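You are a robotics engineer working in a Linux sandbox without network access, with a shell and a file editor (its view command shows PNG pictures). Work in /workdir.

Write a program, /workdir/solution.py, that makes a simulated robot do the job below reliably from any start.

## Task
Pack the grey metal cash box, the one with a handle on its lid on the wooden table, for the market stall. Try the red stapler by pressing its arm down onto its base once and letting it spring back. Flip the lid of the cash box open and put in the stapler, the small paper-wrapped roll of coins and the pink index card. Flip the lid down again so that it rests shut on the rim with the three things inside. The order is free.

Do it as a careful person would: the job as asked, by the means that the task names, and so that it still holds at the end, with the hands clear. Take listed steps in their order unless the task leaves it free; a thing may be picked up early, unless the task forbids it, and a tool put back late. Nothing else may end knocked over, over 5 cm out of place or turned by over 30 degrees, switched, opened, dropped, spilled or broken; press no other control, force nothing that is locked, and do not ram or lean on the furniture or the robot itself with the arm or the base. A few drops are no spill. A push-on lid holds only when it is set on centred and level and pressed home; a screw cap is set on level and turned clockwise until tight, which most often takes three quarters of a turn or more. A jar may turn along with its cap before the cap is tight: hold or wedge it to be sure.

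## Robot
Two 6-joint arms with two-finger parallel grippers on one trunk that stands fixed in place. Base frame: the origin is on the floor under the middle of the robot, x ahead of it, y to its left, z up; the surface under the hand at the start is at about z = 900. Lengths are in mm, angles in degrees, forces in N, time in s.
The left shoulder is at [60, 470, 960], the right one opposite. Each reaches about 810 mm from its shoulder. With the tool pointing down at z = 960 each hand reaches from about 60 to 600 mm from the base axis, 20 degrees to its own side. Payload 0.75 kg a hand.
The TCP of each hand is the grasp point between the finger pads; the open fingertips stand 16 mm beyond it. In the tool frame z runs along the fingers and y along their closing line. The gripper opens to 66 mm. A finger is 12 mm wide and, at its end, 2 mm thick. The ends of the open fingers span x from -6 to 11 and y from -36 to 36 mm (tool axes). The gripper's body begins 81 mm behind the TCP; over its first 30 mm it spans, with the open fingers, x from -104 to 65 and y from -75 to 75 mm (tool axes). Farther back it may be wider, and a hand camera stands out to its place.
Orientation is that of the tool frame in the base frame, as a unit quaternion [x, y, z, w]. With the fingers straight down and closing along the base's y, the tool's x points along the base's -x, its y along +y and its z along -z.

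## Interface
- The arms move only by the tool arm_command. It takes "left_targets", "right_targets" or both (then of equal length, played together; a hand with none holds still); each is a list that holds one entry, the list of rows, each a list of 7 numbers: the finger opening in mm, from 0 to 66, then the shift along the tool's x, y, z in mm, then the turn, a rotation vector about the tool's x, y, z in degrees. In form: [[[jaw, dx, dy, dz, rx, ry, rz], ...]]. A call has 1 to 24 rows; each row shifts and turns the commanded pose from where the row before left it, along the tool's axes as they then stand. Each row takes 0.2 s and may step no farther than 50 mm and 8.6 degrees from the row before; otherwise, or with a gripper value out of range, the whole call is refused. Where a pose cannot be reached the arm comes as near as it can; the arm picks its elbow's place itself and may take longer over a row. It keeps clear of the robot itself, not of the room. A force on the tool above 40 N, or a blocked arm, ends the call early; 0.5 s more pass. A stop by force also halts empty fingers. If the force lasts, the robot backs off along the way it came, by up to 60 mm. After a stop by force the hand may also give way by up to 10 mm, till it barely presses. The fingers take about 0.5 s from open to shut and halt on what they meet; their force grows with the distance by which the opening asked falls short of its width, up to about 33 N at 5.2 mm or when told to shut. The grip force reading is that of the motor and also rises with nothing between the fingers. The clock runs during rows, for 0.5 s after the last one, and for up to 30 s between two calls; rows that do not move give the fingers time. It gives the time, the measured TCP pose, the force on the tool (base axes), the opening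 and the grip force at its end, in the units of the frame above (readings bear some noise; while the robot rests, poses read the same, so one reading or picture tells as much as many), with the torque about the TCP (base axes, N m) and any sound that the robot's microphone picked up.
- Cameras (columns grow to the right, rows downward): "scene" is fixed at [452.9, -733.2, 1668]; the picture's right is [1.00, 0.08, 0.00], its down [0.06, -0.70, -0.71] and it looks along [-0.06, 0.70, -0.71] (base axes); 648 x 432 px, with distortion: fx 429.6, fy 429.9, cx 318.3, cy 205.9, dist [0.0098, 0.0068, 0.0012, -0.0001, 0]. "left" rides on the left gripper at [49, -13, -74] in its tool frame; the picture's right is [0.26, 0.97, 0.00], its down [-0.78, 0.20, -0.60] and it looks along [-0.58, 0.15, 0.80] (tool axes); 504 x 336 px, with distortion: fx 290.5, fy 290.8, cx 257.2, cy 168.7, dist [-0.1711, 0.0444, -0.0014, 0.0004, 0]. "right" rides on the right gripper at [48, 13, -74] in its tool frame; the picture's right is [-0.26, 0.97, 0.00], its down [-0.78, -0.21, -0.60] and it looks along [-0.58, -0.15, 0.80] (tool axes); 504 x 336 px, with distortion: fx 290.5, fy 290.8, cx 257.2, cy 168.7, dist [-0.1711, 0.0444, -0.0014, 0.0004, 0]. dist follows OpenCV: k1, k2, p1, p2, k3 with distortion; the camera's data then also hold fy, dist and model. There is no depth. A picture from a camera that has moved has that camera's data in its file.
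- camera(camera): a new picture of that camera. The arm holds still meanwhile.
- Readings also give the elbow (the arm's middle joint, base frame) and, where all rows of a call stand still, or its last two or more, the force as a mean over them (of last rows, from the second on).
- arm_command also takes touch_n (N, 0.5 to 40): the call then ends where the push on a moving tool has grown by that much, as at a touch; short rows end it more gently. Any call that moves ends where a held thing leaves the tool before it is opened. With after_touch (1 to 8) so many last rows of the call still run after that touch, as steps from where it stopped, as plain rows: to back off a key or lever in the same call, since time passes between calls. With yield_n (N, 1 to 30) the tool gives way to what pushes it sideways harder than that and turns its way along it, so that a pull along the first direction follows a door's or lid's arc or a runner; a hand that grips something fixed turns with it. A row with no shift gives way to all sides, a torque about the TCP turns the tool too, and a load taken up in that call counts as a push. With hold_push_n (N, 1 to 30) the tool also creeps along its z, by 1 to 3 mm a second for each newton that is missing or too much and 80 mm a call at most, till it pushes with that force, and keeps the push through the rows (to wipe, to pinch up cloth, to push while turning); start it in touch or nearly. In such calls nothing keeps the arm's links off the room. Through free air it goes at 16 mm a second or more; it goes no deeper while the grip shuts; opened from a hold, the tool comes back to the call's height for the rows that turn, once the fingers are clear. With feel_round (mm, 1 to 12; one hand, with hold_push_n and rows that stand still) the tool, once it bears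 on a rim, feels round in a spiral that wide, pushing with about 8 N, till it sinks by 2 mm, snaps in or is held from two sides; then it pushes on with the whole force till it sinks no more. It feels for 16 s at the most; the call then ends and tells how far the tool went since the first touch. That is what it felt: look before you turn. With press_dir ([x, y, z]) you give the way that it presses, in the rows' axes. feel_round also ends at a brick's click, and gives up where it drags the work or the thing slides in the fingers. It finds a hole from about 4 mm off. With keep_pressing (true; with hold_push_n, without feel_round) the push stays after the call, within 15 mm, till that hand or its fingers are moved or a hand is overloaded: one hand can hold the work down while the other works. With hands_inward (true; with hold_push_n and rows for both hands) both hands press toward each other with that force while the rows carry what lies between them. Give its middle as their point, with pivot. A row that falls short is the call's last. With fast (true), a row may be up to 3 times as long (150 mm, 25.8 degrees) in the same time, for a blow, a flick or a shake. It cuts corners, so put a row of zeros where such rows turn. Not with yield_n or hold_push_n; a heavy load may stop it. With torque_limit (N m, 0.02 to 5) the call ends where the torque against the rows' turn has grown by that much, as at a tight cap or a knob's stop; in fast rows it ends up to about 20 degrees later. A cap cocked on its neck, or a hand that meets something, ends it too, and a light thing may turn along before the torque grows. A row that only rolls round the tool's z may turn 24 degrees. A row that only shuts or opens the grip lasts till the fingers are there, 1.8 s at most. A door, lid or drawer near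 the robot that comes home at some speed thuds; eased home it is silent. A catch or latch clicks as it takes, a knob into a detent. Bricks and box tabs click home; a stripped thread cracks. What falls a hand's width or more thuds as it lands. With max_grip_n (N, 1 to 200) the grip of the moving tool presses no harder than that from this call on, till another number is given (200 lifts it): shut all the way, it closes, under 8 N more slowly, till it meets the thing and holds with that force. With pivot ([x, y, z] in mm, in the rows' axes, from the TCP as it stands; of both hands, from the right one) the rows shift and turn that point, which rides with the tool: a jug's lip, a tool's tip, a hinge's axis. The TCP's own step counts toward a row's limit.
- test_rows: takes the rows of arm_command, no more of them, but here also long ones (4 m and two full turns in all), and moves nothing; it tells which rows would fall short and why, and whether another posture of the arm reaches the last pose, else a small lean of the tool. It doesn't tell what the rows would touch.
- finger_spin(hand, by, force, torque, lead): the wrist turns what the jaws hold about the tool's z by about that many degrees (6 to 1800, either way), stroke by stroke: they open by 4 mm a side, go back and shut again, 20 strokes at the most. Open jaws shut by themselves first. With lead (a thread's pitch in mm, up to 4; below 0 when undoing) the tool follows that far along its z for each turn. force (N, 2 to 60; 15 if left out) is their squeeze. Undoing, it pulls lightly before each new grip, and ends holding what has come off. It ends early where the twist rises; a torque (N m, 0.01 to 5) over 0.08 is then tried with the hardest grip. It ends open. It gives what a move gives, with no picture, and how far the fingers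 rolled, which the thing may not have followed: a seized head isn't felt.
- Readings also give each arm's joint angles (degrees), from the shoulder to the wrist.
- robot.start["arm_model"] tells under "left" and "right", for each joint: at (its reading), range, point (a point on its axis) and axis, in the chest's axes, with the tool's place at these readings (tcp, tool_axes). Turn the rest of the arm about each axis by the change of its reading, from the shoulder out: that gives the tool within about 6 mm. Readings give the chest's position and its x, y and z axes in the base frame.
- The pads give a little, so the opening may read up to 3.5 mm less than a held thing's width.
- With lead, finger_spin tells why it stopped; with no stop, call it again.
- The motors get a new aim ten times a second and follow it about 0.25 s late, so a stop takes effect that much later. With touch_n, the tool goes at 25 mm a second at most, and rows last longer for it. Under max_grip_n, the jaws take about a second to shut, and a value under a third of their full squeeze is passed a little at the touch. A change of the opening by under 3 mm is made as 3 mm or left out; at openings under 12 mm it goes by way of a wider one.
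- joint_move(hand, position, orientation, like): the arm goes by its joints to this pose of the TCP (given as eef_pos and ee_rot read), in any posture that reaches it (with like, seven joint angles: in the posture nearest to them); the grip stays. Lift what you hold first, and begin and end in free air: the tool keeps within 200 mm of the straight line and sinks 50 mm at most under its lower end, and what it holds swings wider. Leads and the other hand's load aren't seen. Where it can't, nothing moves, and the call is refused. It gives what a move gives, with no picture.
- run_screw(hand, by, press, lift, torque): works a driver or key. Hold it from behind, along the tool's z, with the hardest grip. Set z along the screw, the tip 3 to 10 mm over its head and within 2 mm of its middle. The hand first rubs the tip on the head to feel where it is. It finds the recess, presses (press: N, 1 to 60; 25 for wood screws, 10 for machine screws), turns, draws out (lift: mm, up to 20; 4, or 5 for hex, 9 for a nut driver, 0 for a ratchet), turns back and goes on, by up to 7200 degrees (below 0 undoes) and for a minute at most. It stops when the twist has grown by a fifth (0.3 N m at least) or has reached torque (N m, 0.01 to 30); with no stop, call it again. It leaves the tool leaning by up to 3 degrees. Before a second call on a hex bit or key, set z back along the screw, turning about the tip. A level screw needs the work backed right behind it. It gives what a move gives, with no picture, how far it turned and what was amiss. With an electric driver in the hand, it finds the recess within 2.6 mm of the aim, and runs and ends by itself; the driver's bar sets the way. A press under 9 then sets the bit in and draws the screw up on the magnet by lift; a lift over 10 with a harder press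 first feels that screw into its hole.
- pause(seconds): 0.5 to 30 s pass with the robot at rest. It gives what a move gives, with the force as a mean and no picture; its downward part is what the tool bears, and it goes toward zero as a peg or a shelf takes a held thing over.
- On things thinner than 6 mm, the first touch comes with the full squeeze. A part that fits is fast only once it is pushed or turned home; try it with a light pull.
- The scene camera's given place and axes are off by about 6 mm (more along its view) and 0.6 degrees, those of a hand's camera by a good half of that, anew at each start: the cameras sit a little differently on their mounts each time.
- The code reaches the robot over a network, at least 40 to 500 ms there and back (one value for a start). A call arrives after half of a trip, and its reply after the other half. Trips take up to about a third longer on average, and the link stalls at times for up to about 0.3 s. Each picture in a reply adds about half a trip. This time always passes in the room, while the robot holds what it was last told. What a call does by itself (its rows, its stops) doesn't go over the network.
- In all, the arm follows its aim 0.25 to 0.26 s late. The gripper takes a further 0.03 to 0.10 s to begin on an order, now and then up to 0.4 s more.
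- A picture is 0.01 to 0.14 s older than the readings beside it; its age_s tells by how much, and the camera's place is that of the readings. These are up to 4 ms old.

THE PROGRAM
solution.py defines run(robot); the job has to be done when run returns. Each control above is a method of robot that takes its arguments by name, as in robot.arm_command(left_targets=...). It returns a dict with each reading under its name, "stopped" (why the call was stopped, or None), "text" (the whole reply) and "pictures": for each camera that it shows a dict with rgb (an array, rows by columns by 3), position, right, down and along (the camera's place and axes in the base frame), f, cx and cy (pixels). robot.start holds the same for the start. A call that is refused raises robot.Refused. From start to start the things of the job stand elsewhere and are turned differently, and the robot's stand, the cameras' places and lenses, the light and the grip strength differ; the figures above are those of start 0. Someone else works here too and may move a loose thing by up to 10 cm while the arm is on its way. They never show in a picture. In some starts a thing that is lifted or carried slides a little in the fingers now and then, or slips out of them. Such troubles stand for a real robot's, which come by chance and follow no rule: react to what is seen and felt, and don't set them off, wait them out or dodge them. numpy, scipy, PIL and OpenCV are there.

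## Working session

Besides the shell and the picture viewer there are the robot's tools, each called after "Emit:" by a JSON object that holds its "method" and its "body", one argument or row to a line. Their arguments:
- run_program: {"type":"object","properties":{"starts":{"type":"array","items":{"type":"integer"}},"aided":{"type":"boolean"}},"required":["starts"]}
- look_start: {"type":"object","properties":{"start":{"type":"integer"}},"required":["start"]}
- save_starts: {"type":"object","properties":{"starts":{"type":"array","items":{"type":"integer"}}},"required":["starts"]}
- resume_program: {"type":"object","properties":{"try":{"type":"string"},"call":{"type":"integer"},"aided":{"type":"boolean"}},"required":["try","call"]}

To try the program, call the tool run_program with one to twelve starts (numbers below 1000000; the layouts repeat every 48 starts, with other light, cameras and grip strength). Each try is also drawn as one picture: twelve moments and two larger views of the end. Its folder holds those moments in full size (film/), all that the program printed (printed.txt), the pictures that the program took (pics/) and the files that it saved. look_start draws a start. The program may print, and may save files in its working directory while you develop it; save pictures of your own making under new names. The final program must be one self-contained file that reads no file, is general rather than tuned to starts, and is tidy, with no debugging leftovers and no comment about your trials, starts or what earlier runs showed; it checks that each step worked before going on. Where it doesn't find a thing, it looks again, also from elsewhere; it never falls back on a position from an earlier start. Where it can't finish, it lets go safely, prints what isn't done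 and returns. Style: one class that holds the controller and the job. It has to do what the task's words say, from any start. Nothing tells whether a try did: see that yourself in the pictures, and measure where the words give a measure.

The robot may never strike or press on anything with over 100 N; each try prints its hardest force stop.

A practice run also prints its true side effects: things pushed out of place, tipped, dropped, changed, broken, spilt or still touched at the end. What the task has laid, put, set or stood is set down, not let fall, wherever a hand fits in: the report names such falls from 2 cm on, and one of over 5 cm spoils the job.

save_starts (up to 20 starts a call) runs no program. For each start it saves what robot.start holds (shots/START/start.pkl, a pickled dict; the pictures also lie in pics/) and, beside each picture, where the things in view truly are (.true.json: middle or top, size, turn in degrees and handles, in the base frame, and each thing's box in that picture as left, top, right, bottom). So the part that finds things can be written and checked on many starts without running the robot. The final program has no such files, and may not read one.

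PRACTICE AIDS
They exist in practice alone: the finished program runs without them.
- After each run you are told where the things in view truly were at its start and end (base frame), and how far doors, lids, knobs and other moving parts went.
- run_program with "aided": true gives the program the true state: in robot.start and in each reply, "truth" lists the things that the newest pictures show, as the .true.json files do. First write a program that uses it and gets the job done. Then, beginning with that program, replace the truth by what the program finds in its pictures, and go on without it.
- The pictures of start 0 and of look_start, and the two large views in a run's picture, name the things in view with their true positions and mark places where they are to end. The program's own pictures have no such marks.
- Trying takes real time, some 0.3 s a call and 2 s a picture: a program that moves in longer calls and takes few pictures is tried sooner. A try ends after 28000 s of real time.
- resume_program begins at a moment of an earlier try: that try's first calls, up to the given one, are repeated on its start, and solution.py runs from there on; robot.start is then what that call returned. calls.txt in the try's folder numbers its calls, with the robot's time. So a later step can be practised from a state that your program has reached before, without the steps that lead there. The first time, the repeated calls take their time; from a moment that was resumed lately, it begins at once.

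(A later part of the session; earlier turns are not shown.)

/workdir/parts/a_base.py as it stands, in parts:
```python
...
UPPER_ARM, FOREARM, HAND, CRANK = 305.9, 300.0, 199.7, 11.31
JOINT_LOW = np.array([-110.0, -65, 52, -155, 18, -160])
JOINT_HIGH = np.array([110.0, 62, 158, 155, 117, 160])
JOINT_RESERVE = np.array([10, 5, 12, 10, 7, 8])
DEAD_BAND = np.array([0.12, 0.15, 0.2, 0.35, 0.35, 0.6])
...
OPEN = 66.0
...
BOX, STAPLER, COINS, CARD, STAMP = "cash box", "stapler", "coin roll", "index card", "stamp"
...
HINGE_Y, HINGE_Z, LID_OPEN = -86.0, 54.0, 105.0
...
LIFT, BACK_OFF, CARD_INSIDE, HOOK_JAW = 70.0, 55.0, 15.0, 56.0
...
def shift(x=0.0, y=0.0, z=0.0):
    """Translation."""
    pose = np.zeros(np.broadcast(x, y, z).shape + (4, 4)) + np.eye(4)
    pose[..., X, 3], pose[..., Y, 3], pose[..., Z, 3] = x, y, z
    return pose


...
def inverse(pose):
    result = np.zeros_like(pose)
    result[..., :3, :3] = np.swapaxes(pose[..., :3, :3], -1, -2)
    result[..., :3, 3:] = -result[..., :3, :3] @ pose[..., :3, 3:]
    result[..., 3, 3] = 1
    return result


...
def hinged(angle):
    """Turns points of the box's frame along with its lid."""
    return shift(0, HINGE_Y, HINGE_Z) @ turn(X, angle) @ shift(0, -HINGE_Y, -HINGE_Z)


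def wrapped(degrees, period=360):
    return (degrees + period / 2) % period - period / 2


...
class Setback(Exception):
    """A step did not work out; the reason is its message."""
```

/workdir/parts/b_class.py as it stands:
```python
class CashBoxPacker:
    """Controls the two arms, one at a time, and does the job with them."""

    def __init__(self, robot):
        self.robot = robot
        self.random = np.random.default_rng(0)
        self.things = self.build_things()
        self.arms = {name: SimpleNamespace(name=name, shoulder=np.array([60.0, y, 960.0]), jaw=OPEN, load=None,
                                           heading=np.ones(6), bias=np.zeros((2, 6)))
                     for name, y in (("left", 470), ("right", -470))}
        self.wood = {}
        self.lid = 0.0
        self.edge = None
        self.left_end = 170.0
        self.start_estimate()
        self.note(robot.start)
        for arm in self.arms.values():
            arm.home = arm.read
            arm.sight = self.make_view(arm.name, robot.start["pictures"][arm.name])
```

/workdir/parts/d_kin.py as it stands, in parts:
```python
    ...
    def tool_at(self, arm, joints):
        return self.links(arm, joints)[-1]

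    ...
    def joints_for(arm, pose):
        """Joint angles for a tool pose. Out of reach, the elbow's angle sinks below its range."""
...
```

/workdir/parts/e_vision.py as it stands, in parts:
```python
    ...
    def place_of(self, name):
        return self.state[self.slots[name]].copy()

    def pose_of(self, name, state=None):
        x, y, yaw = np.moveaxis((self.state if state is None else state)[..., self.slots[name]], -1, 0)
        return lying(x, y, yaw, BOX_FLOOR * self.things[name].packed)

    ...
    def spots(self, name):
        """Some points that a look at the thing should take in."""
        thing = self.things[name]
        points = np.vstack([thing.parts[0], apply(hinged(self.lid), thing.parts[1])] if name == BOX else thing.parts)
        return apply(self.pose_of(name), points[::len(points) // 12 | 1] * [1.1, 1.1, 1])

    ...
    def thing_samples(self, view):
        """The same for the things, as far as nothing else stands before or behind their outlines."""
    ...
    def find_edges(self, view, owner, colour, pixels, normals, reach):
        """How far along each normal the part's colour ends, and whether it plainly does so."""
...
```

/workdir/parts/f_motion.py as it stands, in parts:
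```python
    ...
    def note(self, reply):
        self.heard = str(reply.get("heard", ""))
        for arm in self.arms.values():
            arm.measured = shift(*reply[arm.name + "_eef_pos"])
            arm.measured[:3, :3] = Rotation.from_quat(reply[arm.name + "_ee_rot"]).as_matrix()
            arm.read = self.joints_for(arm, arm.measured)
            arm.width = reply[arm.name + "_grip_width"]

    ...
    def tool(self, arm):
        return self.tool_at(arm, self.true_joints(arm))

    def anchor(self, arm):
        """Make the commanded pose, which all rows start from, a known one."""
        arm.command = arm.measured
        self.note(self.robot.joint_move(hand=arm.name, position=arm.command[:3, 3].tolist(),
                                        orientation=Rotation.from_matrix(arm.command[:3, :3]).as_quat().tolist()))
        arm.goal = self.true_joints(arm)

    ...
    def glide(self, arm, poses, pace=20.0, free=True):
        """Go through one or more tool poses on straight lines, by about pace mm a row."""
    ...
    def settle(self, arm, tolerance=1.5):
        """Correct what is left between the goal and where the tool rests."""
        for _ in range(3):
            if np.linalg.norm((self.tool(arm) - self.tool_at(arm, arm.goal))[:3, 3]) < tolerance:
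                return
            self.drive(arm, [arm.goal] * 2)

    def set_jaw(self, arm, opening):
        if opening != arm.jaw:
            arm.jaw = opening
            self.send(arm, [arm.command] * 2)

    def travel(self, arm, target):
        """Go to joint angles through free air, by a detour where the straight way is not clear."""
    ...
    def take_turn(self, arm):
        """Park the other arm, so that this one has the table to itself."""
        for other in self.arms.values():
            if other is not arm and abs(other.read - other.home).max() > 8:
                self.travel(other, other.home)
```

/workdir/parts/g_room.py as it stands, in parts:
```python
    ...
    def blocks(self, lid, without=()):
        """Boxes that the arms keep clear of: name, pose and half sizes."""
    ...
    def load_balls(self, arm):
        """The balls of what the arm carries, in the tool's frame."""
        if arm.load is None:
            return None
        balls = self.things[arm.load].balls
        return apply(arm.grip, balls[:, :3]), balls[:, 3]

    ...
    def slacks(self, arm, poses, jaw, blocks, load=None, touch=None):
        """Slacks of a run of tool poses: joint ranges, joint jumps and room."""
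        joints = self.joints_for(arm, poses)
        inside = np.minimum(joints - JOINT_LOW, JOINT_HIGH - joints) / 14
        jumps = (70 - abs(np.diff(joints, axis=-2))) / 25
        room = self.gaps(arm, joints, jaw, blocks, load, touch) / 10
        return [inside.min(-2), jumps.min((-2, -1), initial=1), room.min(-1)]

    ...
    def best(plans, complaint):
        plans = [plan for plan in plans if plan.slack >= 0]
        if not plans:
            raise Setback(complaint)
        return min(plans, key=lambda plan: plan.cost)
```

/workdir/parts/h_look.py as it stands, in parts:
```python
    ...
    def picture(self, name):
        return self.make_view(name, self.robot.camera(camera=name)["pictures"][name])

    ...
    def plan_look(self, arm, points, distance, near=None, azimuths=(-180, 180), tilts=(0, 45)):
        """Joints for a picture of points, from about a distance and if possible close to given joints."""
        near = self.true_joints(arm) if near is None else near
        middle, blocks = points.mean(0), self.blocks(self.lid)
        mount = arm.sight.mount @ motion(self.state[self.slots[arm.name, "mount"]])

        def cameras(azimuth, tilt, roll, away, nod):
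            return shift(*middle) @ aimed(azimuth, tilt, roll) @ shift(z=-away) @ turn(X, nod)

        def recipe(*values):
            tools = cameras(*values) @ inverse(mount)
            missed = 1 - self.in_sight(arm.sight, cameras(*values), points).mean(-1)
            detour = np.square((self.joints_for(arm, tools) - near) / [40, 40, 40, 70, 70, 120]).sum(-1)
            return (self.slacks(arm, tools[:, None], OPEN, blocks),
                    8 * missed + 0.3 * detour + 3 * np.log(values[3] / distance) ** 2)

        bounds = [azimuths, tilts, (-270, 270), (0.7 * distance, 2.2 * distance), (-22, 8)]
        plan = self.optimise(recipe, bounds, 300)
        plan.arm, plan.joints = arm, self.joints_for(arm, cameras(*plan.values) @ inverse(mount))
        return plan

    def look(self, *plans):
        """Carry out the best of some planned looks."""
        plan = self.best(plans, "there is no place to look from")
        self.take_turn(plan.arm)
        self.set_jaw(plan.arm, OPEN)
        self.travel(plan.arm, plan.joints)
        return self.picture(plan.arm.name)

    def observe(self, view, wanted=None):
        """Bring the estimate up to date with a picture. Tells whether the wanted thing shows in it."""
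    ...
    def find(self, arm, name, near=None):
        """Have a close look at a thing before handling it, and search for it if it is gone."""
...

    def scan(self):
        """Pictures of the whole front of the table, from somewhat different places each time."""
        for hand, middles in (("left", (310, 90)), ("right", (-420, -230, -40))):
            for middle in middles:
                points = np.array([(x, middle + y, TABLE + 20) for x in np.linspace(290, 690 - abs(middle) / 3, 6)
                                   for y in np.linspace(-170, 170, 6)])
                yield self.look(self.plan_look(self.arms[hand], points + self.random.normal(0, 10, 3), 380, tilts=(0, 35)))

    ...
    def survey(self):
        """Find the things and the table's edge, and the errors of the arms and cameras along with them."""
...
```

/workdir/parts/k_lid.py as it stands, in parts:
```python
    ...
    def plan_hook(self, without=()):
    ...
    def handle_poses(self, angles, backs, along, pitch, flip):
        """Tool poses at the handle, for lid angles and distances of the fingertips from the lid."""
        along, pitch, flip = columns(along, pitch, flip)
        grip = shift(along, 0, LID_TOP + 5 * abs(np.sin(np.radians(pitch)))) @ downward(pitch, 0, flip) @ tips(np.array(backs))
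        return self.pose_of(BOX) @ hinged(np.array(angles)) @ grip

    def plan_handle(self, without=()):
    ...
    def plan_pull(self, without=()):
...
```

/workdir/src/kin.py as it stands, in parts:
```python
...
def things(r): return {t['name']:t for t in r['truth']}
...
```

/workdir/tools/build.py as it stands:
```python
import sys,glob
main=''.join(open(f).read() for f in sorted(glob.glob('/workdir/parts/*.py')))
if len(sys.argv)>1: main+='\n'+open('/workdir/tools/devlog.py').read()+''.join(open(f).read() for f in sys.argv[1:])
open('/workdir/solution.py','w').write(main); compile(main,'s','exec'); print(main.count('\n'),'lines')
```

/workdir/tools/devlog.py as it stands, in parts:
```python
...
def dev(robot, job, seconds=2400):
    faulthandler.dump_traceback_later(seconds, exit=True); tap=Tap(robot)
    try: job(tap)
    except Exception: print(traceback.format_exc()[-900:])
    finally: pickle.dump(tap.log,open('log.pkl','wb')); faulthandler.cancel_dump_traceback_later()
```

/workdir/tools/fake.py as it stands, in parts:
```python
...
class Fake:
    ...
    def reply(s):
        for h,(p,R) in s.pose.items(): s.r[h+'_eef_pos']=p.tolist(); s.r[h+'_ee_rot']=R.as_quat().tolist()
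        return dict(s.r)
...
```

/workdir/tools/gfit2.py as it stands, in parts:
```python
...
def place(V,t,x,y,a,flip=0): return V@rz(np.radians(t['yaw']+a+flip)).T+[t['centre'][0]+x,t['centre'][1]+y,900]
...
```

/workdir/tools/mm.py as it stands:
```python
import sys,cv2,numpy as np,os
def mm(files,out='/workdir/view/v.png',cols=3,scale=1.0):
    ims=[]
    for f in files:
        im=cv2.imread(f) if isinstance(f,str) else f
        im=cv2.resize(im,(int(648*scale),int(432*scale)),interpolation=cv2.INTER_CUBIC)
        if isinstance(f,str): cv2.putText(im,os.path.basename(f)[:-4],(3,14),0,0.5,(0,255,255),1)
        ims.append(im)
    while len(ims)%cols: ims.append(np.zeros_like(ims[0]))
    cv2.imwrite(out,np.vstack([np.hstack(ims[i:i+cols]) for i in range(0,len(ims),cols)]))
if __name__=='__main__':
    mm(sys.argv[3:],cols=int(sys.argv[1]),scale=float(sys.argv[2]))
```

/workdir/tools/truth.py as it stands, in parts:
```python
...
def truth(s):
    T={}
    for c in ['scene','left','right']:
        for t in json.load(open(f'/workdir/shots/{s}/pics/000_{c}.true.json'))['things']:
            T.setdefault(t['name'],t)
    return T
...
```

```bash
cd /workdir; python3 - <<'EOF'
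def sub(f,a,b):
    s=open(f).read(); assert s.count(a)==1,(f,a,s.count(a)); open(f,'w').write(s.replace(a,b))
sub('parts/a_base.py','52, -155, 18','52, -166, 18'); sub('parts/a_base.py','158, 155, 117','158, 166, 117'); sub('parts/a_base.py','[10, 5, 12, 10, 7, 8]','[10, 5, 12, 6, 7, 8]')
sub('parts/f_motion.py','''        self.heard = str(reply.get("heard", ""))''','''        self.heard += str(reply.get("heard", ""))''')
sub('parts/b_class.py','''        self.lid = 0.0
''','''        self.heard = ""
        self.pressed = False
        self.lid = 0.0
''')
sub('parts/f_motion.py','''    def set_jaw(self, arm, opening):''','''    def sink(self, arm, most, lag=3.5):
        """Lower the tool in short steps until something holds it up by a lag. Tells whether something does."""
        def lag_now():
            return (self.tool(arm) - self.tool_at(arm, arm.goal))[Z, 3]

        first = min(lag_now(), 1.5)
        for _ in range(int(most / 3)):
            self.glide(arm, shift(z=-3) @ self.tool_at(arm, arm.goal), free=False)
            if lag_now() - first > lag:
                return True
        return False

    def set_jaw(self, arm, opening):''')
sub('parts/h_look.py','''        self.set_jaw(plan.arm, OPEN)
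''','''        if plan.arm.load is None:
            self.set_jaw(plan.arm, OPEN)
''')
sub('parts/h_look.py','self.slacks(arm, tools[:, None], OPEN, blocks),','self.slacks(arm, tools[:, None], OPEN, blocks, self.load_balls(arm)),')
sub('parts/h_look.py','middle, blocks = points.mean(0), self.blocks(self.lid)','middle, blocks = points.mean(0), self.blocks(self.lid, [arm.load])')
sub('parts/h_look.py','''    def scan(self):''','''    def agreement(self, view, name):
        """The share of a thing's outline that shows where the estimate has it."""
        plain = [self.find_edges(view, owner, colour, pixels, normals, np.full(len(pixels), 4.0))[1]
                 for owner, colour, _, pixels, normals in self.thing_samples(view) if owner == name]
        return np.concatenate(plain + [np.zeros(3)]).mean()

    def check_unmoved(self, name, planned):
        if abs(self.place_of(name) - planned).max() > 15:
            raise Setback(f"the {name} has been moved")

    def approach(self, arm, name, poses):
        """Go to the first of the poses that a function gives, and see from there that the thing is still in place."""
        planned = self.place_of(name)
        self.take_turn(arm)
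        self.travel(arm, self.joints_for(arm, poses()[0]))
        self.settle(arm)
        view = self.picture(arm.name)
        shown = self.observe(view, None if name == BOX else name)
        self.check_unmoved(name, planned)
        if not shown and self.agreement(view, name) < 0.3:
            raise Setback(f"the {name} does not show where it was")
        return poses()

    def prepare(self, arm, name, poses):
        """Look at a thing and approach it. Gives the poses for where it is seen to be."""
        planned = self.place_of(name)
        self.find(arm, name, self.joints_for(arm, poses()[0]))
        self.check_unmoved(name, planned)
        return self.approach(arm, name, poses)

    def scan(self):''')
EOF
cat >> parts/k_lid.py <<'EOF'

    def grip_lid(self, arm, least, most):
        self.set_jaw(arm, 0)
        self.check_grip(arm, "lid", least, most)

    def lift_by_lip(self, plan):
        arm = plan.arm
        poses = self.prepare(arm, BOX, partial(self.hook_poses, *plan.values))
        self.set_jaw(arm, HOOK_JAW)
        self.glide(arm, poses[1] @ shift(z=-16))
        self.settle(arm, 1.0)
        self.glide(arm, poses[1], 5, False)
        self.glide(arm, poses[2], 6, False)
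        self.glide(arm, poses[3], 8, False)
        self.glide(arm, poses[4:-1], 14, False)
        self.glide(arm, poses[-1], free=False)

    def swing(self, arm, start, angles):
        """Take the gripped handle along its arc, from one lid angle through others."""
        box = self.pose_of(BOX)
        self.glide(arm, box @ hinged(np.array(angles) - start) @ inverse(box) @ arm.held, 10, False)

    def lift_by_handle(self, plan):
        arm = plan.arm
        poses = self.prepare(arm, BOX, lambda: self.handle_poses([0, 0], [40, 0], *plan.values))
        self.set_jaw(arm, 26)
        self.glide(arm, shift(z=11) @ poses[1])
        self.settle(arm, 1.0)
        self.sink(arm, 21, 3)
        self.grip_lid(arm, 5, 14)
        arm.held = self.tool(arm)
        self.swing(arm, 0, [4, 8, 12])
        self.check_grip(arm, "lid", 5, 14)
        self.swing(arm, 0, np.linspace(16, 96, 17))
        self.check_grip(arm, "lid", 5, 14)
        self.set_jaw(arm, 30)
        self.glide(arm, self.tool_at(arm, arm.goal) @ shift(z=-45), 8, False)

    def lower_by_handle(self, plan):
        arm = plan.arm
        poses = self.prepare(arm, BOX, lambda: self.handle_poses([96, 96], [45, 0], *plan.values))
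        self.set_jaw(arm, 32)
        self.glide(arm, poses[1], 6)
        self.settle(arm)
        self.grip_lid(arm, 5, 14)
        arm.held = self.tool(arm)
        self.swing(arm, 96, np.linspace(90, 6, 15))
        self.sink(arm, 30, 6)
        self.set_jaw(arm, 26)
        self.glide(arm, self.tool_at(arm, arm.goal) @ shift(z=-45), free=False)

    def lower_by_front(self, plan):
        arm = plan.arm
        poses = self.prepare(arm, BOX, partial(self.pull_poses, *plan.values))
        self.set_jaw(arm, 40)
        self.glide(arm, poses[1] @ shift(z=-25))
        self.settle(arm)
        self.glide(arm, poses[1], 8)
        self.grip_lid(arm, 2, 10)
        self.glide(arm, poses[2:4], 12, False)
        arm.jaw = HOOK_JAW
        self.glide(arm, poses[4], 5, False)
        self.glide(arm, poses[5:-3], 14)
        self.glide(arm, poses[-3], 6)
        self.glide(arm, poses[-2], 4, False)
        self.glide(arm, poses[-1], free=False)

    @staticmethod
    def check_grip(arm, name, least, most):
        if not least <= arm.width <= most:
            raise Setback(f"the fingers do not hold the {name}")

    def plan_lid(self, opening, without=()):
        """The best way to open or shut the lid, with the method that carries it out."""
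        front, handle = self.plan_hook(without) if opening else self.plan_pull(without), self.plan_handle(without)
        for plan in front:
            plan.method = self.lift_by_lip if opening else self.lower_by_front
        for plan in handle:
            plan.method = self.lift_by_handle if opening else self.lower_by_handle
        return self.best(front + handle, "the lid is out of reach")
EOF
cat >> tools/devlog.py <<'EOF'
TN={BOX:'cash box',STAPLER:'stapler',COINS:'coin roll',CARD:'index card',STAMP:'rubber stamp'}
def trace(p, robot, names=('glide','sink','set_jaw','travel','approach','find')):
    """log every motion with the truth, to trace.txt"""
    out=open('trace.txt','w'); depth=[0]
    def tr(n):
        t=robot.truth.get(TN[n]); return None if t is None else np.array([*t['centre'],t['yaw'],t.get('tilt',0)])
    def wrap(name):
        f=getattr(p,name)
        def g(arm,*a,**k):
            depth[0]+=1
            try: return f(arm,*a,**k)
            finally:
                depth[0]-=1; r=robot.last; T=robot.truth
                if name in('approach','find'):
                    n=a[0]; t=tr(n); e=None if t is None else p.place_of(n)-[t[0],t[1],t[3]+180]
                    if e is not None: e[2]=wrapped(e[2],p.things[n].period if n!=BOX else 360)
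                    print(len(robot.log)-1,name,n,'err',e,file=out,flush=True)
                else:
                    s=' '.join('%s%s'%(n[:3],tr(n).astype(int).tolist()) for n in p.watch if tr(n) is not None).replace(', ',',')
                    print(len(robot.log)-1,' '*depth[0]+name,arm.name[0],'p',p.tool(arm)[:3,3],'e',(p.tool(arm)-p.tool_at(arm,arm.goal))[:3,3],'F',np.round(r[arm.name+'_ft_force']).astype(int),'el%d'%arm.read[2],'w',arm.width,'lid',T.get('cash box lid',{}).get('now'),'arm',T.get('stapler arm',{}).get('now'),s,r.get('heard',''),(r.get('stopped') or '')[:60],file=out,flush=True)
        setattr(p,name,g)
    p.watch=[BOX]; p.out=out
    for n in names: wrap(n)
    ag=p.agreement
    def agree(view,name):
        a=ag(view,name); print('  agreement',name,'%.2f'%a,file=out,flush=True); return a
    p.agreement=agree
EOF
cat > exp/f2.py <<'EOF'
def job(robot):
    p=CashBoxPacker(robot); trace(p,robot); W=(STAPLER,COINS)
    for a in p.arms.values(): p.anchor(a)
    p.survey(); print('survey',len(robot.log)-1)
    for opening in (True,False):
        q=p.plan_lid(opening); print(q.method.__name__,q.arm.name,q.values,'%.1f'%q.cost)
        q.method(q); p.lid=LID_OPEN*opening; print('lid',robot.truth['cash box lid']['now'],p.heard); p.heard=''
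        for a in (q.arm,):
            p.observe(p.look(p.plan_look(a,p.spots(BOX),340)),BOX)
        if opening and robot.truth['cash box lid']['now']<90: break
def run(robot): dev(robot,job,1500)
EOF
python3 tools/build.py exp/f2.py
```

```text
1452 lines
```

Emit:
{"method": "run_program", "body": {
  "starts": [13,8,22,7],
  "aided": true
}}

```text
start 13: the program ran to its end; ended at 70 s after 31 calls; force stops 0; side effects: none; picture: runs/014_start13/film.png
truly, at the start (base frame, mm): stapler arm middle [468.0, 66.0, 941.0], turned to -0.0 degrees (shut 0.0, open 9.0); cash box lid middle [524.0, -211.0, 976.0], turned to -0.0 degrees (shut 0.0, open 105.0); stapler middle [469.0, 67.0, 916.0], turned -116.0 degrees; cash box middle [522.0, -211.0, 926.0], turned 79.0 degrees; coin roll middle [389.0, -213.0, 912.0], turned 90.0 degrees; index card middle [398.0, 215.0, 901.0], turned 147.0 degrees; rubber stamp middle [400.0, -430.0, 939.0], turned 90.0 degrees; postal scale tare button middle [384.0, -715.0, 919.0], slid to -0.0 (shut 0.0, open 2.0); postal scale middle [470.0, -660.0, 909.0], turned -90.0 degrees; microwave door middle [56.0, -758.0, 1001.0], turned to 0.0 degrees (shut 0.0, open 100.0)
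truly, at the end (base frame, mm): stapler arm middle [468.0, 66.0, 941.0], turned to -0.0 degrees (shut 0.0, open 9.0); cash box lid middle [524.0, -211.0, 976.0], turned to -0.0 degrees (shut 0.0, open 105.0); stapler middle [469.0, 67.0, 916.0], turned -116.0 degrees; cash box middle [522.0, -211.0, 926.0], turned 79.0 degrees; coin roll middle [389.0, -213.0, 912.0], turned 90.0 degrees; index card middle [398.0, 215.0, 901.0], turned 147.0 degrees; rubber stamp middle [400.0, -430.0, 939.0], turned 90.0 degrees; badge press ram middle [755.0, -360.0, 1046.0], slid to -0.0 (shut 0.0, open 75.0); badge press middle [800.0, -360.0, 995.0], turned -90.0 degrees; badge press hand lever middle [841.0, -390.0, 1213.0], turned to -0.0 degrees (shut 0.0, open 85.0)
truly, parts that move: stapler arm turns from 0 (shut) to 9 (open) degrees: -0 at the start, -0 to -0 on the way, -0 at the end; cash box lid turns from 0 (shut) to 105 (open) degrees: -0 at the start, -0 to -0 on the way, -0 at the end; postal scale tare button slides from 0 (shut) to 2 (open) mm: -0 at the start, -0 to -0 on the way, -0 at the end; microwave door turns from 0 (shut) to 100 (open) degrees: 0 at the start, 0 to 0 on the way, 0 at the end; badge press ram slides from 0 (shut) to 75 (open) mm: -0 at the start, -0 to -0 on the way, -0 at the end; badge press hand lever turns from 0 (shut) to 85 (open) degrees: -0 at the start, -0 to -0 on the way, -0 at the end
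survey 17
lift_by_handle right [ 1.4 21.   0.9] 0.1
Traceback (most recent call last):
  File "solution.py", line 1412, in dev
    try: job(tap)
         ~~~^^^^^
  File "solution.py", line 1448, in job
    q.method(q); p.lid=LID_OPEN*opening; print('lid',robot.truth['cash box lid']['now'],p.heard); p.heard=''
    ~~~~~~~~^^^
  File "solution.py", line 1347, in lift_by_handle
    self.grip_lid(arm, 5, 14)
    ~~~~~~~~~~~~~^^^^^^^^^^^^
  File "solution.py", line 1321, in grip_lid
    self.check_grip(arm, "lid", least, most)
    ~~~~~~~~~~~~~~~^^^^^^^^^^^^^^^^^^^^^^^^^
  File "solution.py", line 1388, in check_grip
    raise Setback(f"the fingers do not hold the {name}")
<run_path>.Setback: the fingers do not hold the lid

start 8: the program ran to its end; ended at 89 s after 41 calls; force stops 0; side effects: cash box was pushed out of place; picture: runs/014_start8/film.png
truly, at the start (base frame, mm): stapler arm middle [386.0, 20.0, 941.0], turned to -0.0 degrees (shut 0.0, open 9.0); cash box lid middle [555.0, -199.0, 976.0], turned to -0.0 degrees (shut 0.0, open 105.0); stapler middle [387.0, 21.0, 916.0], turned -119.0 degrees; cash box middle [553.0, -199.0, 926.0], turned 82.0 degrees; coin roll middle [392.0, -288.0, 912.0], turned 108.0 degrees; index card middle [400.0, 140.0, 901.0], turned 0.0 degrees; rubber stamp middle [400.0, -430.0, 939.0], turned 90.0 degrees; postal scale tare button middle [384.0, -715.0, 919.0], slid to -0.0 (shut 0.0, open 2.0); postal scale middle [470.0, -660.0, 909.0], turned -90.0 degrees; microwave door middle [56.0, -758.0, 1001.0], turned to 0.0 degrees (shut 0.0, open 100.0)
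truly, at the end (base frame, mm): stapler arm middle [386.0, 20.0, 941.0], turned to -0.0 degrees (shut 0.0, open 9.0); cash box lid middle [453.0, -172.0, 976.0], turned to -0.0 degrees (shut 0.0, open 105.0); stapler middle [387.0, 21.0, 916.0], turned -119.0 degrees; cash box middle [451.0, -173.0, 926.0], turned 113.0 degrees; coin roll middle [392.0, -288.0, 912.0], turned 108.0 degrees; index card middle [400.0, 140.0, 901.0], turned 0.0 degrees; rubber stamp middle [400.0, -430.0, 939.0], turned 90.0 degrees
truly, parts that move: stapler arm turns from 0 (shut) to 9 (open) degrees: -0 at the start, -0 to -0 on the way, -0 at the end; cash box lid turns from 0 (shut) to 105 (open) degrees: -0 at the start, -0 to 0.2 on the way, -0 at the end; postal scale tare button slides from 0 (shut) to 2 (open) mm: -0 at the start, -0 to -0 on the way, -0 at the end; microwave door turns from 0 (shut) to 100 (open) degrees: 0 at the start, 0 to 0 on the way, 0 at the end; badge press ram slides from 0 (shut) to 75 (open) mm: -0 at the start, -0 to -0 on the way, -0 at the end; badge press hand lever turns from 0 (shut) to 85 (open) degrees: -0 at the start, -0 to -0 on the way, -0 at the end
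survey 17
lift_by_handle right [ 2.1 57.8  0. ] 0.7
lid -0.0

start 22: the program ran to its end; ended at 76 s after 30 calls; force stops 0; side effects: none; picture: runs/014_start22/film.png
truly, at the start (base frame, mm): stapler arm middle [367.0, -149.0, 941.0], turned to -0.0 degrees (shut 0.0, open 9.0); cash box lid middle [607.0, -276.0, 976.0], turned to -0.0 degrees (shut 0.0, open 105.0); stapler middle [367.0, -148.0, 916.0], turned -70.0 degrees; cash box middle [607.0, -278.0, 926.0], turned 173.0 degrees; coin roll middle [358.0, -332.0, 912.0], turned -96.0 degrees; index card middle [349.0, 98.0, 901.0], turned 6.0 degrees; rubber stamp middle [350.0, -576.0, 939.0], turned 90.0 degrees; bulb box middle [624.0, 735.0, 1005.0], turned -92.0 degrees
truly, at the end (base frame, mm): stapler arm middle [367.0, -149.0, 941.0], turned to -0.0 degrees (shut 0.0, open 9.0); cash box lid middle [607.0, -276.0, 976.0], turned to -0.0 degrees (shut 0.0, open 105.0); stapler middle [367.0, -148.0, 916.0], turned -70.0 degrees; cash box middle [607.0, -278.0, 927.0], turned 173.0 degrees; coin roll middle [358.0, -332.0, 912.0], turned -96.0 degrees; index card middle [349.0, 98.0, 901.0], turned 6.0 degrees; badge press ram middle [705.0, -506.0, 1046.0], slid to -0.0 (shut 0.0, open 75.0); badge press middle [750.0, -506.0, 995.0], turned -90.0 degrees; binding punch middle [675.0, 4.0, 942.0], turned -90.0 degrees; binding punch punch lever middle [809.0, 4.0, 1138.0], turned to -0.0 degrees (shut 0.0, open 70.0); badge press hand lever middle [791.0, -536.0, 1213.0], turned to -0.0 degrees (shut 0.0, open 85.0); rubber stamp middle [350.0, -576.0, 939.0], turned 90.0 degrees
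truly, parts that move: stapler arm turns from 0 (shut) to 9 (open) degrees: -0 at the start, -0 to -0 on the way, -0 at the end; cash box lid turns from 0 (shut) to 105 (open) degrees: -0 at the start, -0 to -0 on the way, -0 at the end; hand vacuum power button slides from 0 (shut) to 2 (open) mm: -0 at the start, -0 to -0 on the way, -0 at the end; badge press ram slides from 0 (shut) to 75 (open) mm: -0 at the start, -0 to -0 on the way, -0 at the end; badge press hand lever turns from 0 (shut) to 85 (open) degrees: -0 at the start, -0 to -0 on the way, -0 at the end; binding punch punch lever turns from 0 (shut) to 70 (open) degrees: -0 at the start, -0 to -0 on the way, -0 at the end
survey 17
lift_by_handle right [ -0.7 -27.4   0.2] 0.1
Traceback (most recent call last):
  File "solution.py", line 1412, in dev
    try: job(tap)
         ~~~^^^^^
  File "solution.py", line 1448, in job
    q.method(q); p.lid=LID_OPEN*opening; print('lid',robot.truth['cash box lid']['now'],p.heard); p.heard=''
    ~~~~~~~~^^^
  File "solution.py", line 1347, in lift_by_handle
    self.grip_lid(arm, 5, 14)
    ~~~~~~~~~~~~~^^^^^^^^^^^^
  File "solution.py", line 1321, in grip_lid
    self.check_grip(arm, "lid", least, most)
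    ~~~~~~~~~~~~~~~^^^^^^^^^^^^^^^^^^^^^^^^^
  File "solution.py", line 1388, in check_grip
    raise Setback(f"the fingers do not hold the {name}")
<run_path>.Setback: the fingers do not hold the lid

start 7: the program ran to its end; ended at 57 s after 21 calls; force stops 0; side effects: none; picture: runs/014_start7/film.png
truly, at the start (base frame, mm): stapler arm middle [422.0, -53.0, 941.0], turned to -0.0 degrees (shut 0.0, open 9.0); cash box lid middle [620.0, -121.0, 976.0], turned to -0.0 degrees (shut 0.0, open 105.0); stapler middle [422.0, -54.0, 916.0], turned 89.0 degrees; cash box middle [620.0, -119.0, 926.0], turned -3.0 degrees; coin roll middle [384.0, -240.0, 912.0], turned 168.0 degrees; index card middle [395.0, 235.0, 901.0], turned -39.0 degrees; rubber stamp middle [400.0, -430.0, 939.0], turned 90.0 degrees; postal scale tare button middle [384.0, -715.0, 919.0], slid to -0.0 (shut 0.0, open 2.0); postal scale middle [470.0, -660.0, 909.0], turned -90.0 degrees; microwave door middle [56.0, -758.0, 1001.0], turned to 0.0 degrees (shut 0.0, open 100.0)
truly, at the end (base frame, mm): stapler arm middle [422.0, -53.0, 941.0], turned to -0.0 degrees (shut 0.0, open 9.0); cash box lid middle [694.0, -163.0, 976.0], turned to -0.0 degrees (shut 0.0, open 105.0); stapler middle [422.0, -54.0, 916.0], turned 89.0 degrees; cash box middle [695.0, -161.0, 927.0], turned -4.0 degrees; coin roll middle [384.0, -240.0, 912.0], turned 168.0 degrees; index card middle [395.0, 235.0, 901.0], turned -39.0 degrees; badge press ram middle [755.0, -360.0, 1046.0], slid to -0.0 (shut 0.0, open 75.0); badge press middle [800.0, -360.0, 995.0], turned -90.0 degrees; badge press hand lever middle [841.0, -390.0, 1213.0], turned to -0.0 degrees (shut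 0.0, open 85.0); postal scale middle [470.0, -660.0, 909.0], turned -90.0 degrees
truly, parts that move: stapler arm turns from 0 (shut) to 9 (open) degrees: -0 at the start, -0 to -0 on the way, -0 at the end; cash box lid turns from 0 (shut) to 105 (open) degrees: -0 at the start, -0 to -0 on the way, -0 at the end; postal scale tare button slides from 0 (shut) to 2 (open) mm: -0 at the start, -0 to -0 on the way, -0 at the end; microwave door turns from 0 (shut) to 100 (open) degrees: 0 at the start, 0 to 0 on the way, 0 at the end; badge press ram slides from 0 (shut) to 75 (open) mm: -0 at the start, -0 to -0 on the way, -0 at the end; badge press hand lever turns from 0 (shut) to 85 (open) degrees: -0 at the start, -0 to -0 on the way, -0 at the end
survey 15
lift_by_lip right [  0.8   0.4  24.1 -25.2   5.    0.9] 0.4
Traceback (most recent call last):
  File "solution.py", line 1412, in dev
    try: job(tap)
         ~~~^^^^^
  File "solution.py", line 1448, in job
    q.method(q); p.lid=LID_OPEN*opening; print('lid',robot.truth['cash box lid']['now'],p.heard); p.heard=''
    ~~~~~~~~^^^
  File "solution.py", line 1325, in lift_by_lip
    poses = self.prepare(arm, BOX, partial(self.hook_poses, *plan.values))
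  File "solution.py", line 992, in prepare
    return self.approach(arm, name, poses)
           ~~~~~~~~~~~~~^^^^^^^^^^^^^^^^^^
  File "solution.py", line 1425, in g
    try: return f(arm,*a,**k)
                ~^^^^^^^^^^^^
  File "solution.py", line 984, in approach
    raise Setback(f"the {name} does not show where it was")
<run_path>.Setback: the cash box does not show where it was
```

```bash
cd /workdir/runs; for s in 13 8 22; do echo == $s; sed -n '/find/,$p' 014_start$s/trace.txt | cut -c1-170; done; ls 014_start13/pics; python3 ../tools/mm.py 2 1 014_start13/pics/02*_right.png 014_start8/pics/02*_right.png 014_start22/pics/02*_right.png $(ls 014_start13/film/11*)
```

```text
== 13
19 find cash box err [-3.2  0.6 -0.5]
20  travel r p [ 517.1 -227.1 1039.8] e [2.  1.7 3.2] F [-3  0  3] el63 w 66.1 lid -0.0 arm -0.0 cas[522,-211,926,79,0]  
  agreement cash box 0.89
24 approach cash box err [-1.2  2.4 -0.2]
25 set_jaw r p [ 516.4 -228.7 1035.5] e [ 1.3  0.1 -1.1] F [23  9  7] el64 w 25.8 lid -0.0 arm -0.0 cas[522,-211,926,79,0]  
26 glide r p [ 518.9 -211.3 1009.6] e [-1.   1.7 -0.7] F [5 0 6] el65 w 25.8 lid -0.0 arm -0.0 cas[522,-211,926,79,0]  
30  glide r p [ 521.  -213.8 1009.7] e [ 1.1 -0.8  2.4] F [24 11  6] el66 w 25.8 lid -0.0 arm -0.0 cas[522,-211,926,79,0]  
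30 sink r p [ 521.  -213.8 1009.7] e [ 1.1 -0.8  2.4] F [24 11  6] el66 w 25.8 lid -0.0 arm -0.0 cas[522,-211,926,79,0]  
31 set_jaw r p [ 520.9 -213.5 1010. ] e [ 1.  -0.5  2.8] F [ 9  4 -2] el66 w 0.0 lid -0.0 arm -0.0 cas[522,-211,926,79,0]  
== 8
19 find cash box err [3.2 0.3 0.2]
20  travel r p [ 552.  -251.7 1010.7] e [ 2.8 -2.6 -2.5] F [4 0 6] el80 w 66.0 lid -0.0 arm -0.0 cas[553,-199,926,82,0]  
  agreement cash box 0.92
22 approach cash box err [3.5 1.1 0.3]
23 set_jaw r p [ 550.4 -248.6 1013.8] e [1.2 0.6 0.5] F [22  1  0] el81 w 25.9 lid -0.0 arm -0.0 cas[553,-199,926,82,0]  
24 glide r p [ 553.1 -213.9 1001.9] e [-1.1  0.9 -1. ] F [-19  -5  -1] el79 w 25.9 lid -0.0 arm -0.0 cas[553,-199,926,82,0]  
28  glide r p [ 553.9 -213.1  999.8] e [-0.4  1.7 -0.1] F [4 0 6] el78 w 25.9 lid -0.0 arm -0.0 cas[553,-199,926,82,0]  
29  glide r p [ 553.  -212.9  996.1] e [-1.3  1.9 -0.8] F [2 0 6] el79 w 25.9 lid -0.0 arm -0.0 cas[553,-199,926,82,0]  
30  glide r p [ 553.  -212.1  994.7] e [-1.2  2.7  0.8] F [ 1 -1  7] el79 w 25.9 lid -0.0 arm -0.0 cas[553,-199,927,82,0]  
31  glide r p [ 553.3 -211.6  994.4] e [-1.   3.2  3.6] F [ 6  1 10] el79 w 25.9 lid -0.0 arm -0.0 cas[553,-199,927,82,0]  
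32  glide r p [ 553.6 -211.3  994.5] e [-0.7  3.5  6.6] F [ 5 -1 10] el79 w 25.9 lid -0.0 arm -0.0 cas[553,-199,927,82,0]  
32 sink r p [ 553.6 -211.3  994.5] e [-0.7  3.5  6.6] F [ 5 -1 10] el79 w 25.9 lid -0.0 arm -0.0 cas[553,-199,927,82,0]  
33 set_jaw r p [ 554.9 -211.7  994.6] e [0.6 3.1 6.7] F [ 4  0 10] el79 w 7.7 lid -0.0 arm -0.0 cas[551,-199,927,82,0]  
34 glide r p [ 545.1 -213.4  995.7] e [  0.5  -3.1 -16. ] F [26  4 -8] el87 w 7.9 lid 0.1 arm -0.0 cas[543,-201,927,82,0]  
36 glide r p [ 417.9 -192.4 1022.4] e [ -2.6   1.3 -13.1] F [4 2 3] el138 w 6.0 lid 0.2 arm -0.0 cas[449,-164,968,111,27]  
37 set_jaw r p [ 414.5 -189.7 1028.9] e [-6.   3.9 -6.5] F [-5  2  4] el138 w 30.0 lid 0.1 arm -0.0 cas[455,-164,967,109,34]  
38 glide r p [ 392.9 -229.  1031.6] e [ 0.6 -0.4 -1.3] F [12  6 -6] el145 w 30.0 lid -0.0 arm -0.0 cas[451,-173,926,113,0]  
39 set_jaw r p [ 392.7 -229.1 1031.3] e [ 0.4 -0.5 -1.6] F [11  7 -6] el145 w 66.0 lid -0.0 arm -0.0 cas[451,-173,926,113,0]  
40 travel r p [ 326.5 -264.2 1159.6] e [ 0.5 -0.7  1.2] F [ 2  0 -8] el137 w 66.0 lid -0.0 arm -0.0 cas[451,-173,926,113,0]  
== 22
20 find cash box err [-3.3 -2.1 -0.2]
21  travel r p [ 579.3 -276.  1035.2] e [-0.6  1.1  0.3] F [-16  -8  -4] el65 w 66.0 lid -0.0 arm -0.0 cas[607,-278,926,173,0]  
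  agreement cash box 0.89
22 approach cash box err [-3.9 -3.2  0.1]
23 set_jaw r p [ 579.8 -275.7 1034.4] e [-0.1  1.4 -0.4] F [-11  -6  -1] el65 w 26.0 lid -0.0 arm -0.0 cas[607,-278,926,173,0]  
24 glide r p [ 598.4 -281.5 1009.9] e [ 0.8 -1.  -0.4] F [-16  -6  -3] el64 w 26.0 lid -0.0 arm -0.0 cas[607,-278,926,173,0]  
28  glide r p [ 596.5 -280.1 1007.8] e [-1.1  0.4  0.5] F [24 10  5] el65 w 26.0 lid -0.0 arm -0.0 cas[607,-278,926,173,0]  
29  glide r p [ 596.8 -280.  1006.4] e [-0.7  0.6  2.1] F [23  9  6] el65 w 26.0 lid -0.0 arm -0.0 cas[607,-278,926,173,0]  
29 sink r p [ 596.8 -280.  1006.4] e [-0.7  0.6  2.1] F [23  9  6] el65 w 26.0 lid -0.0 arm -0.0 cas[607,-278,926,173,0]  
30 set_jaw r p [ 596.4 -280.5 1008.2] e [-1.1  0.1  3.9] F [ 6  2 -1] el66 w 0.0 lid -0.0 arm -0.0 cas[607,-278,927,173,0]  
000_left.json
000_left.png
000_right.json
000_right.png
000_scene.json
000_scene.png
003_scene.json
003_scene.png
005_left.json
005_left.png
008_left.json
008_left.png
013_right.json
013_right.png
016_right.json
016_right.png
018_right.json
018_right.png
022_right.json
022_right.png
025_right.json
025_right.png
031_right.json
031_right.png
```

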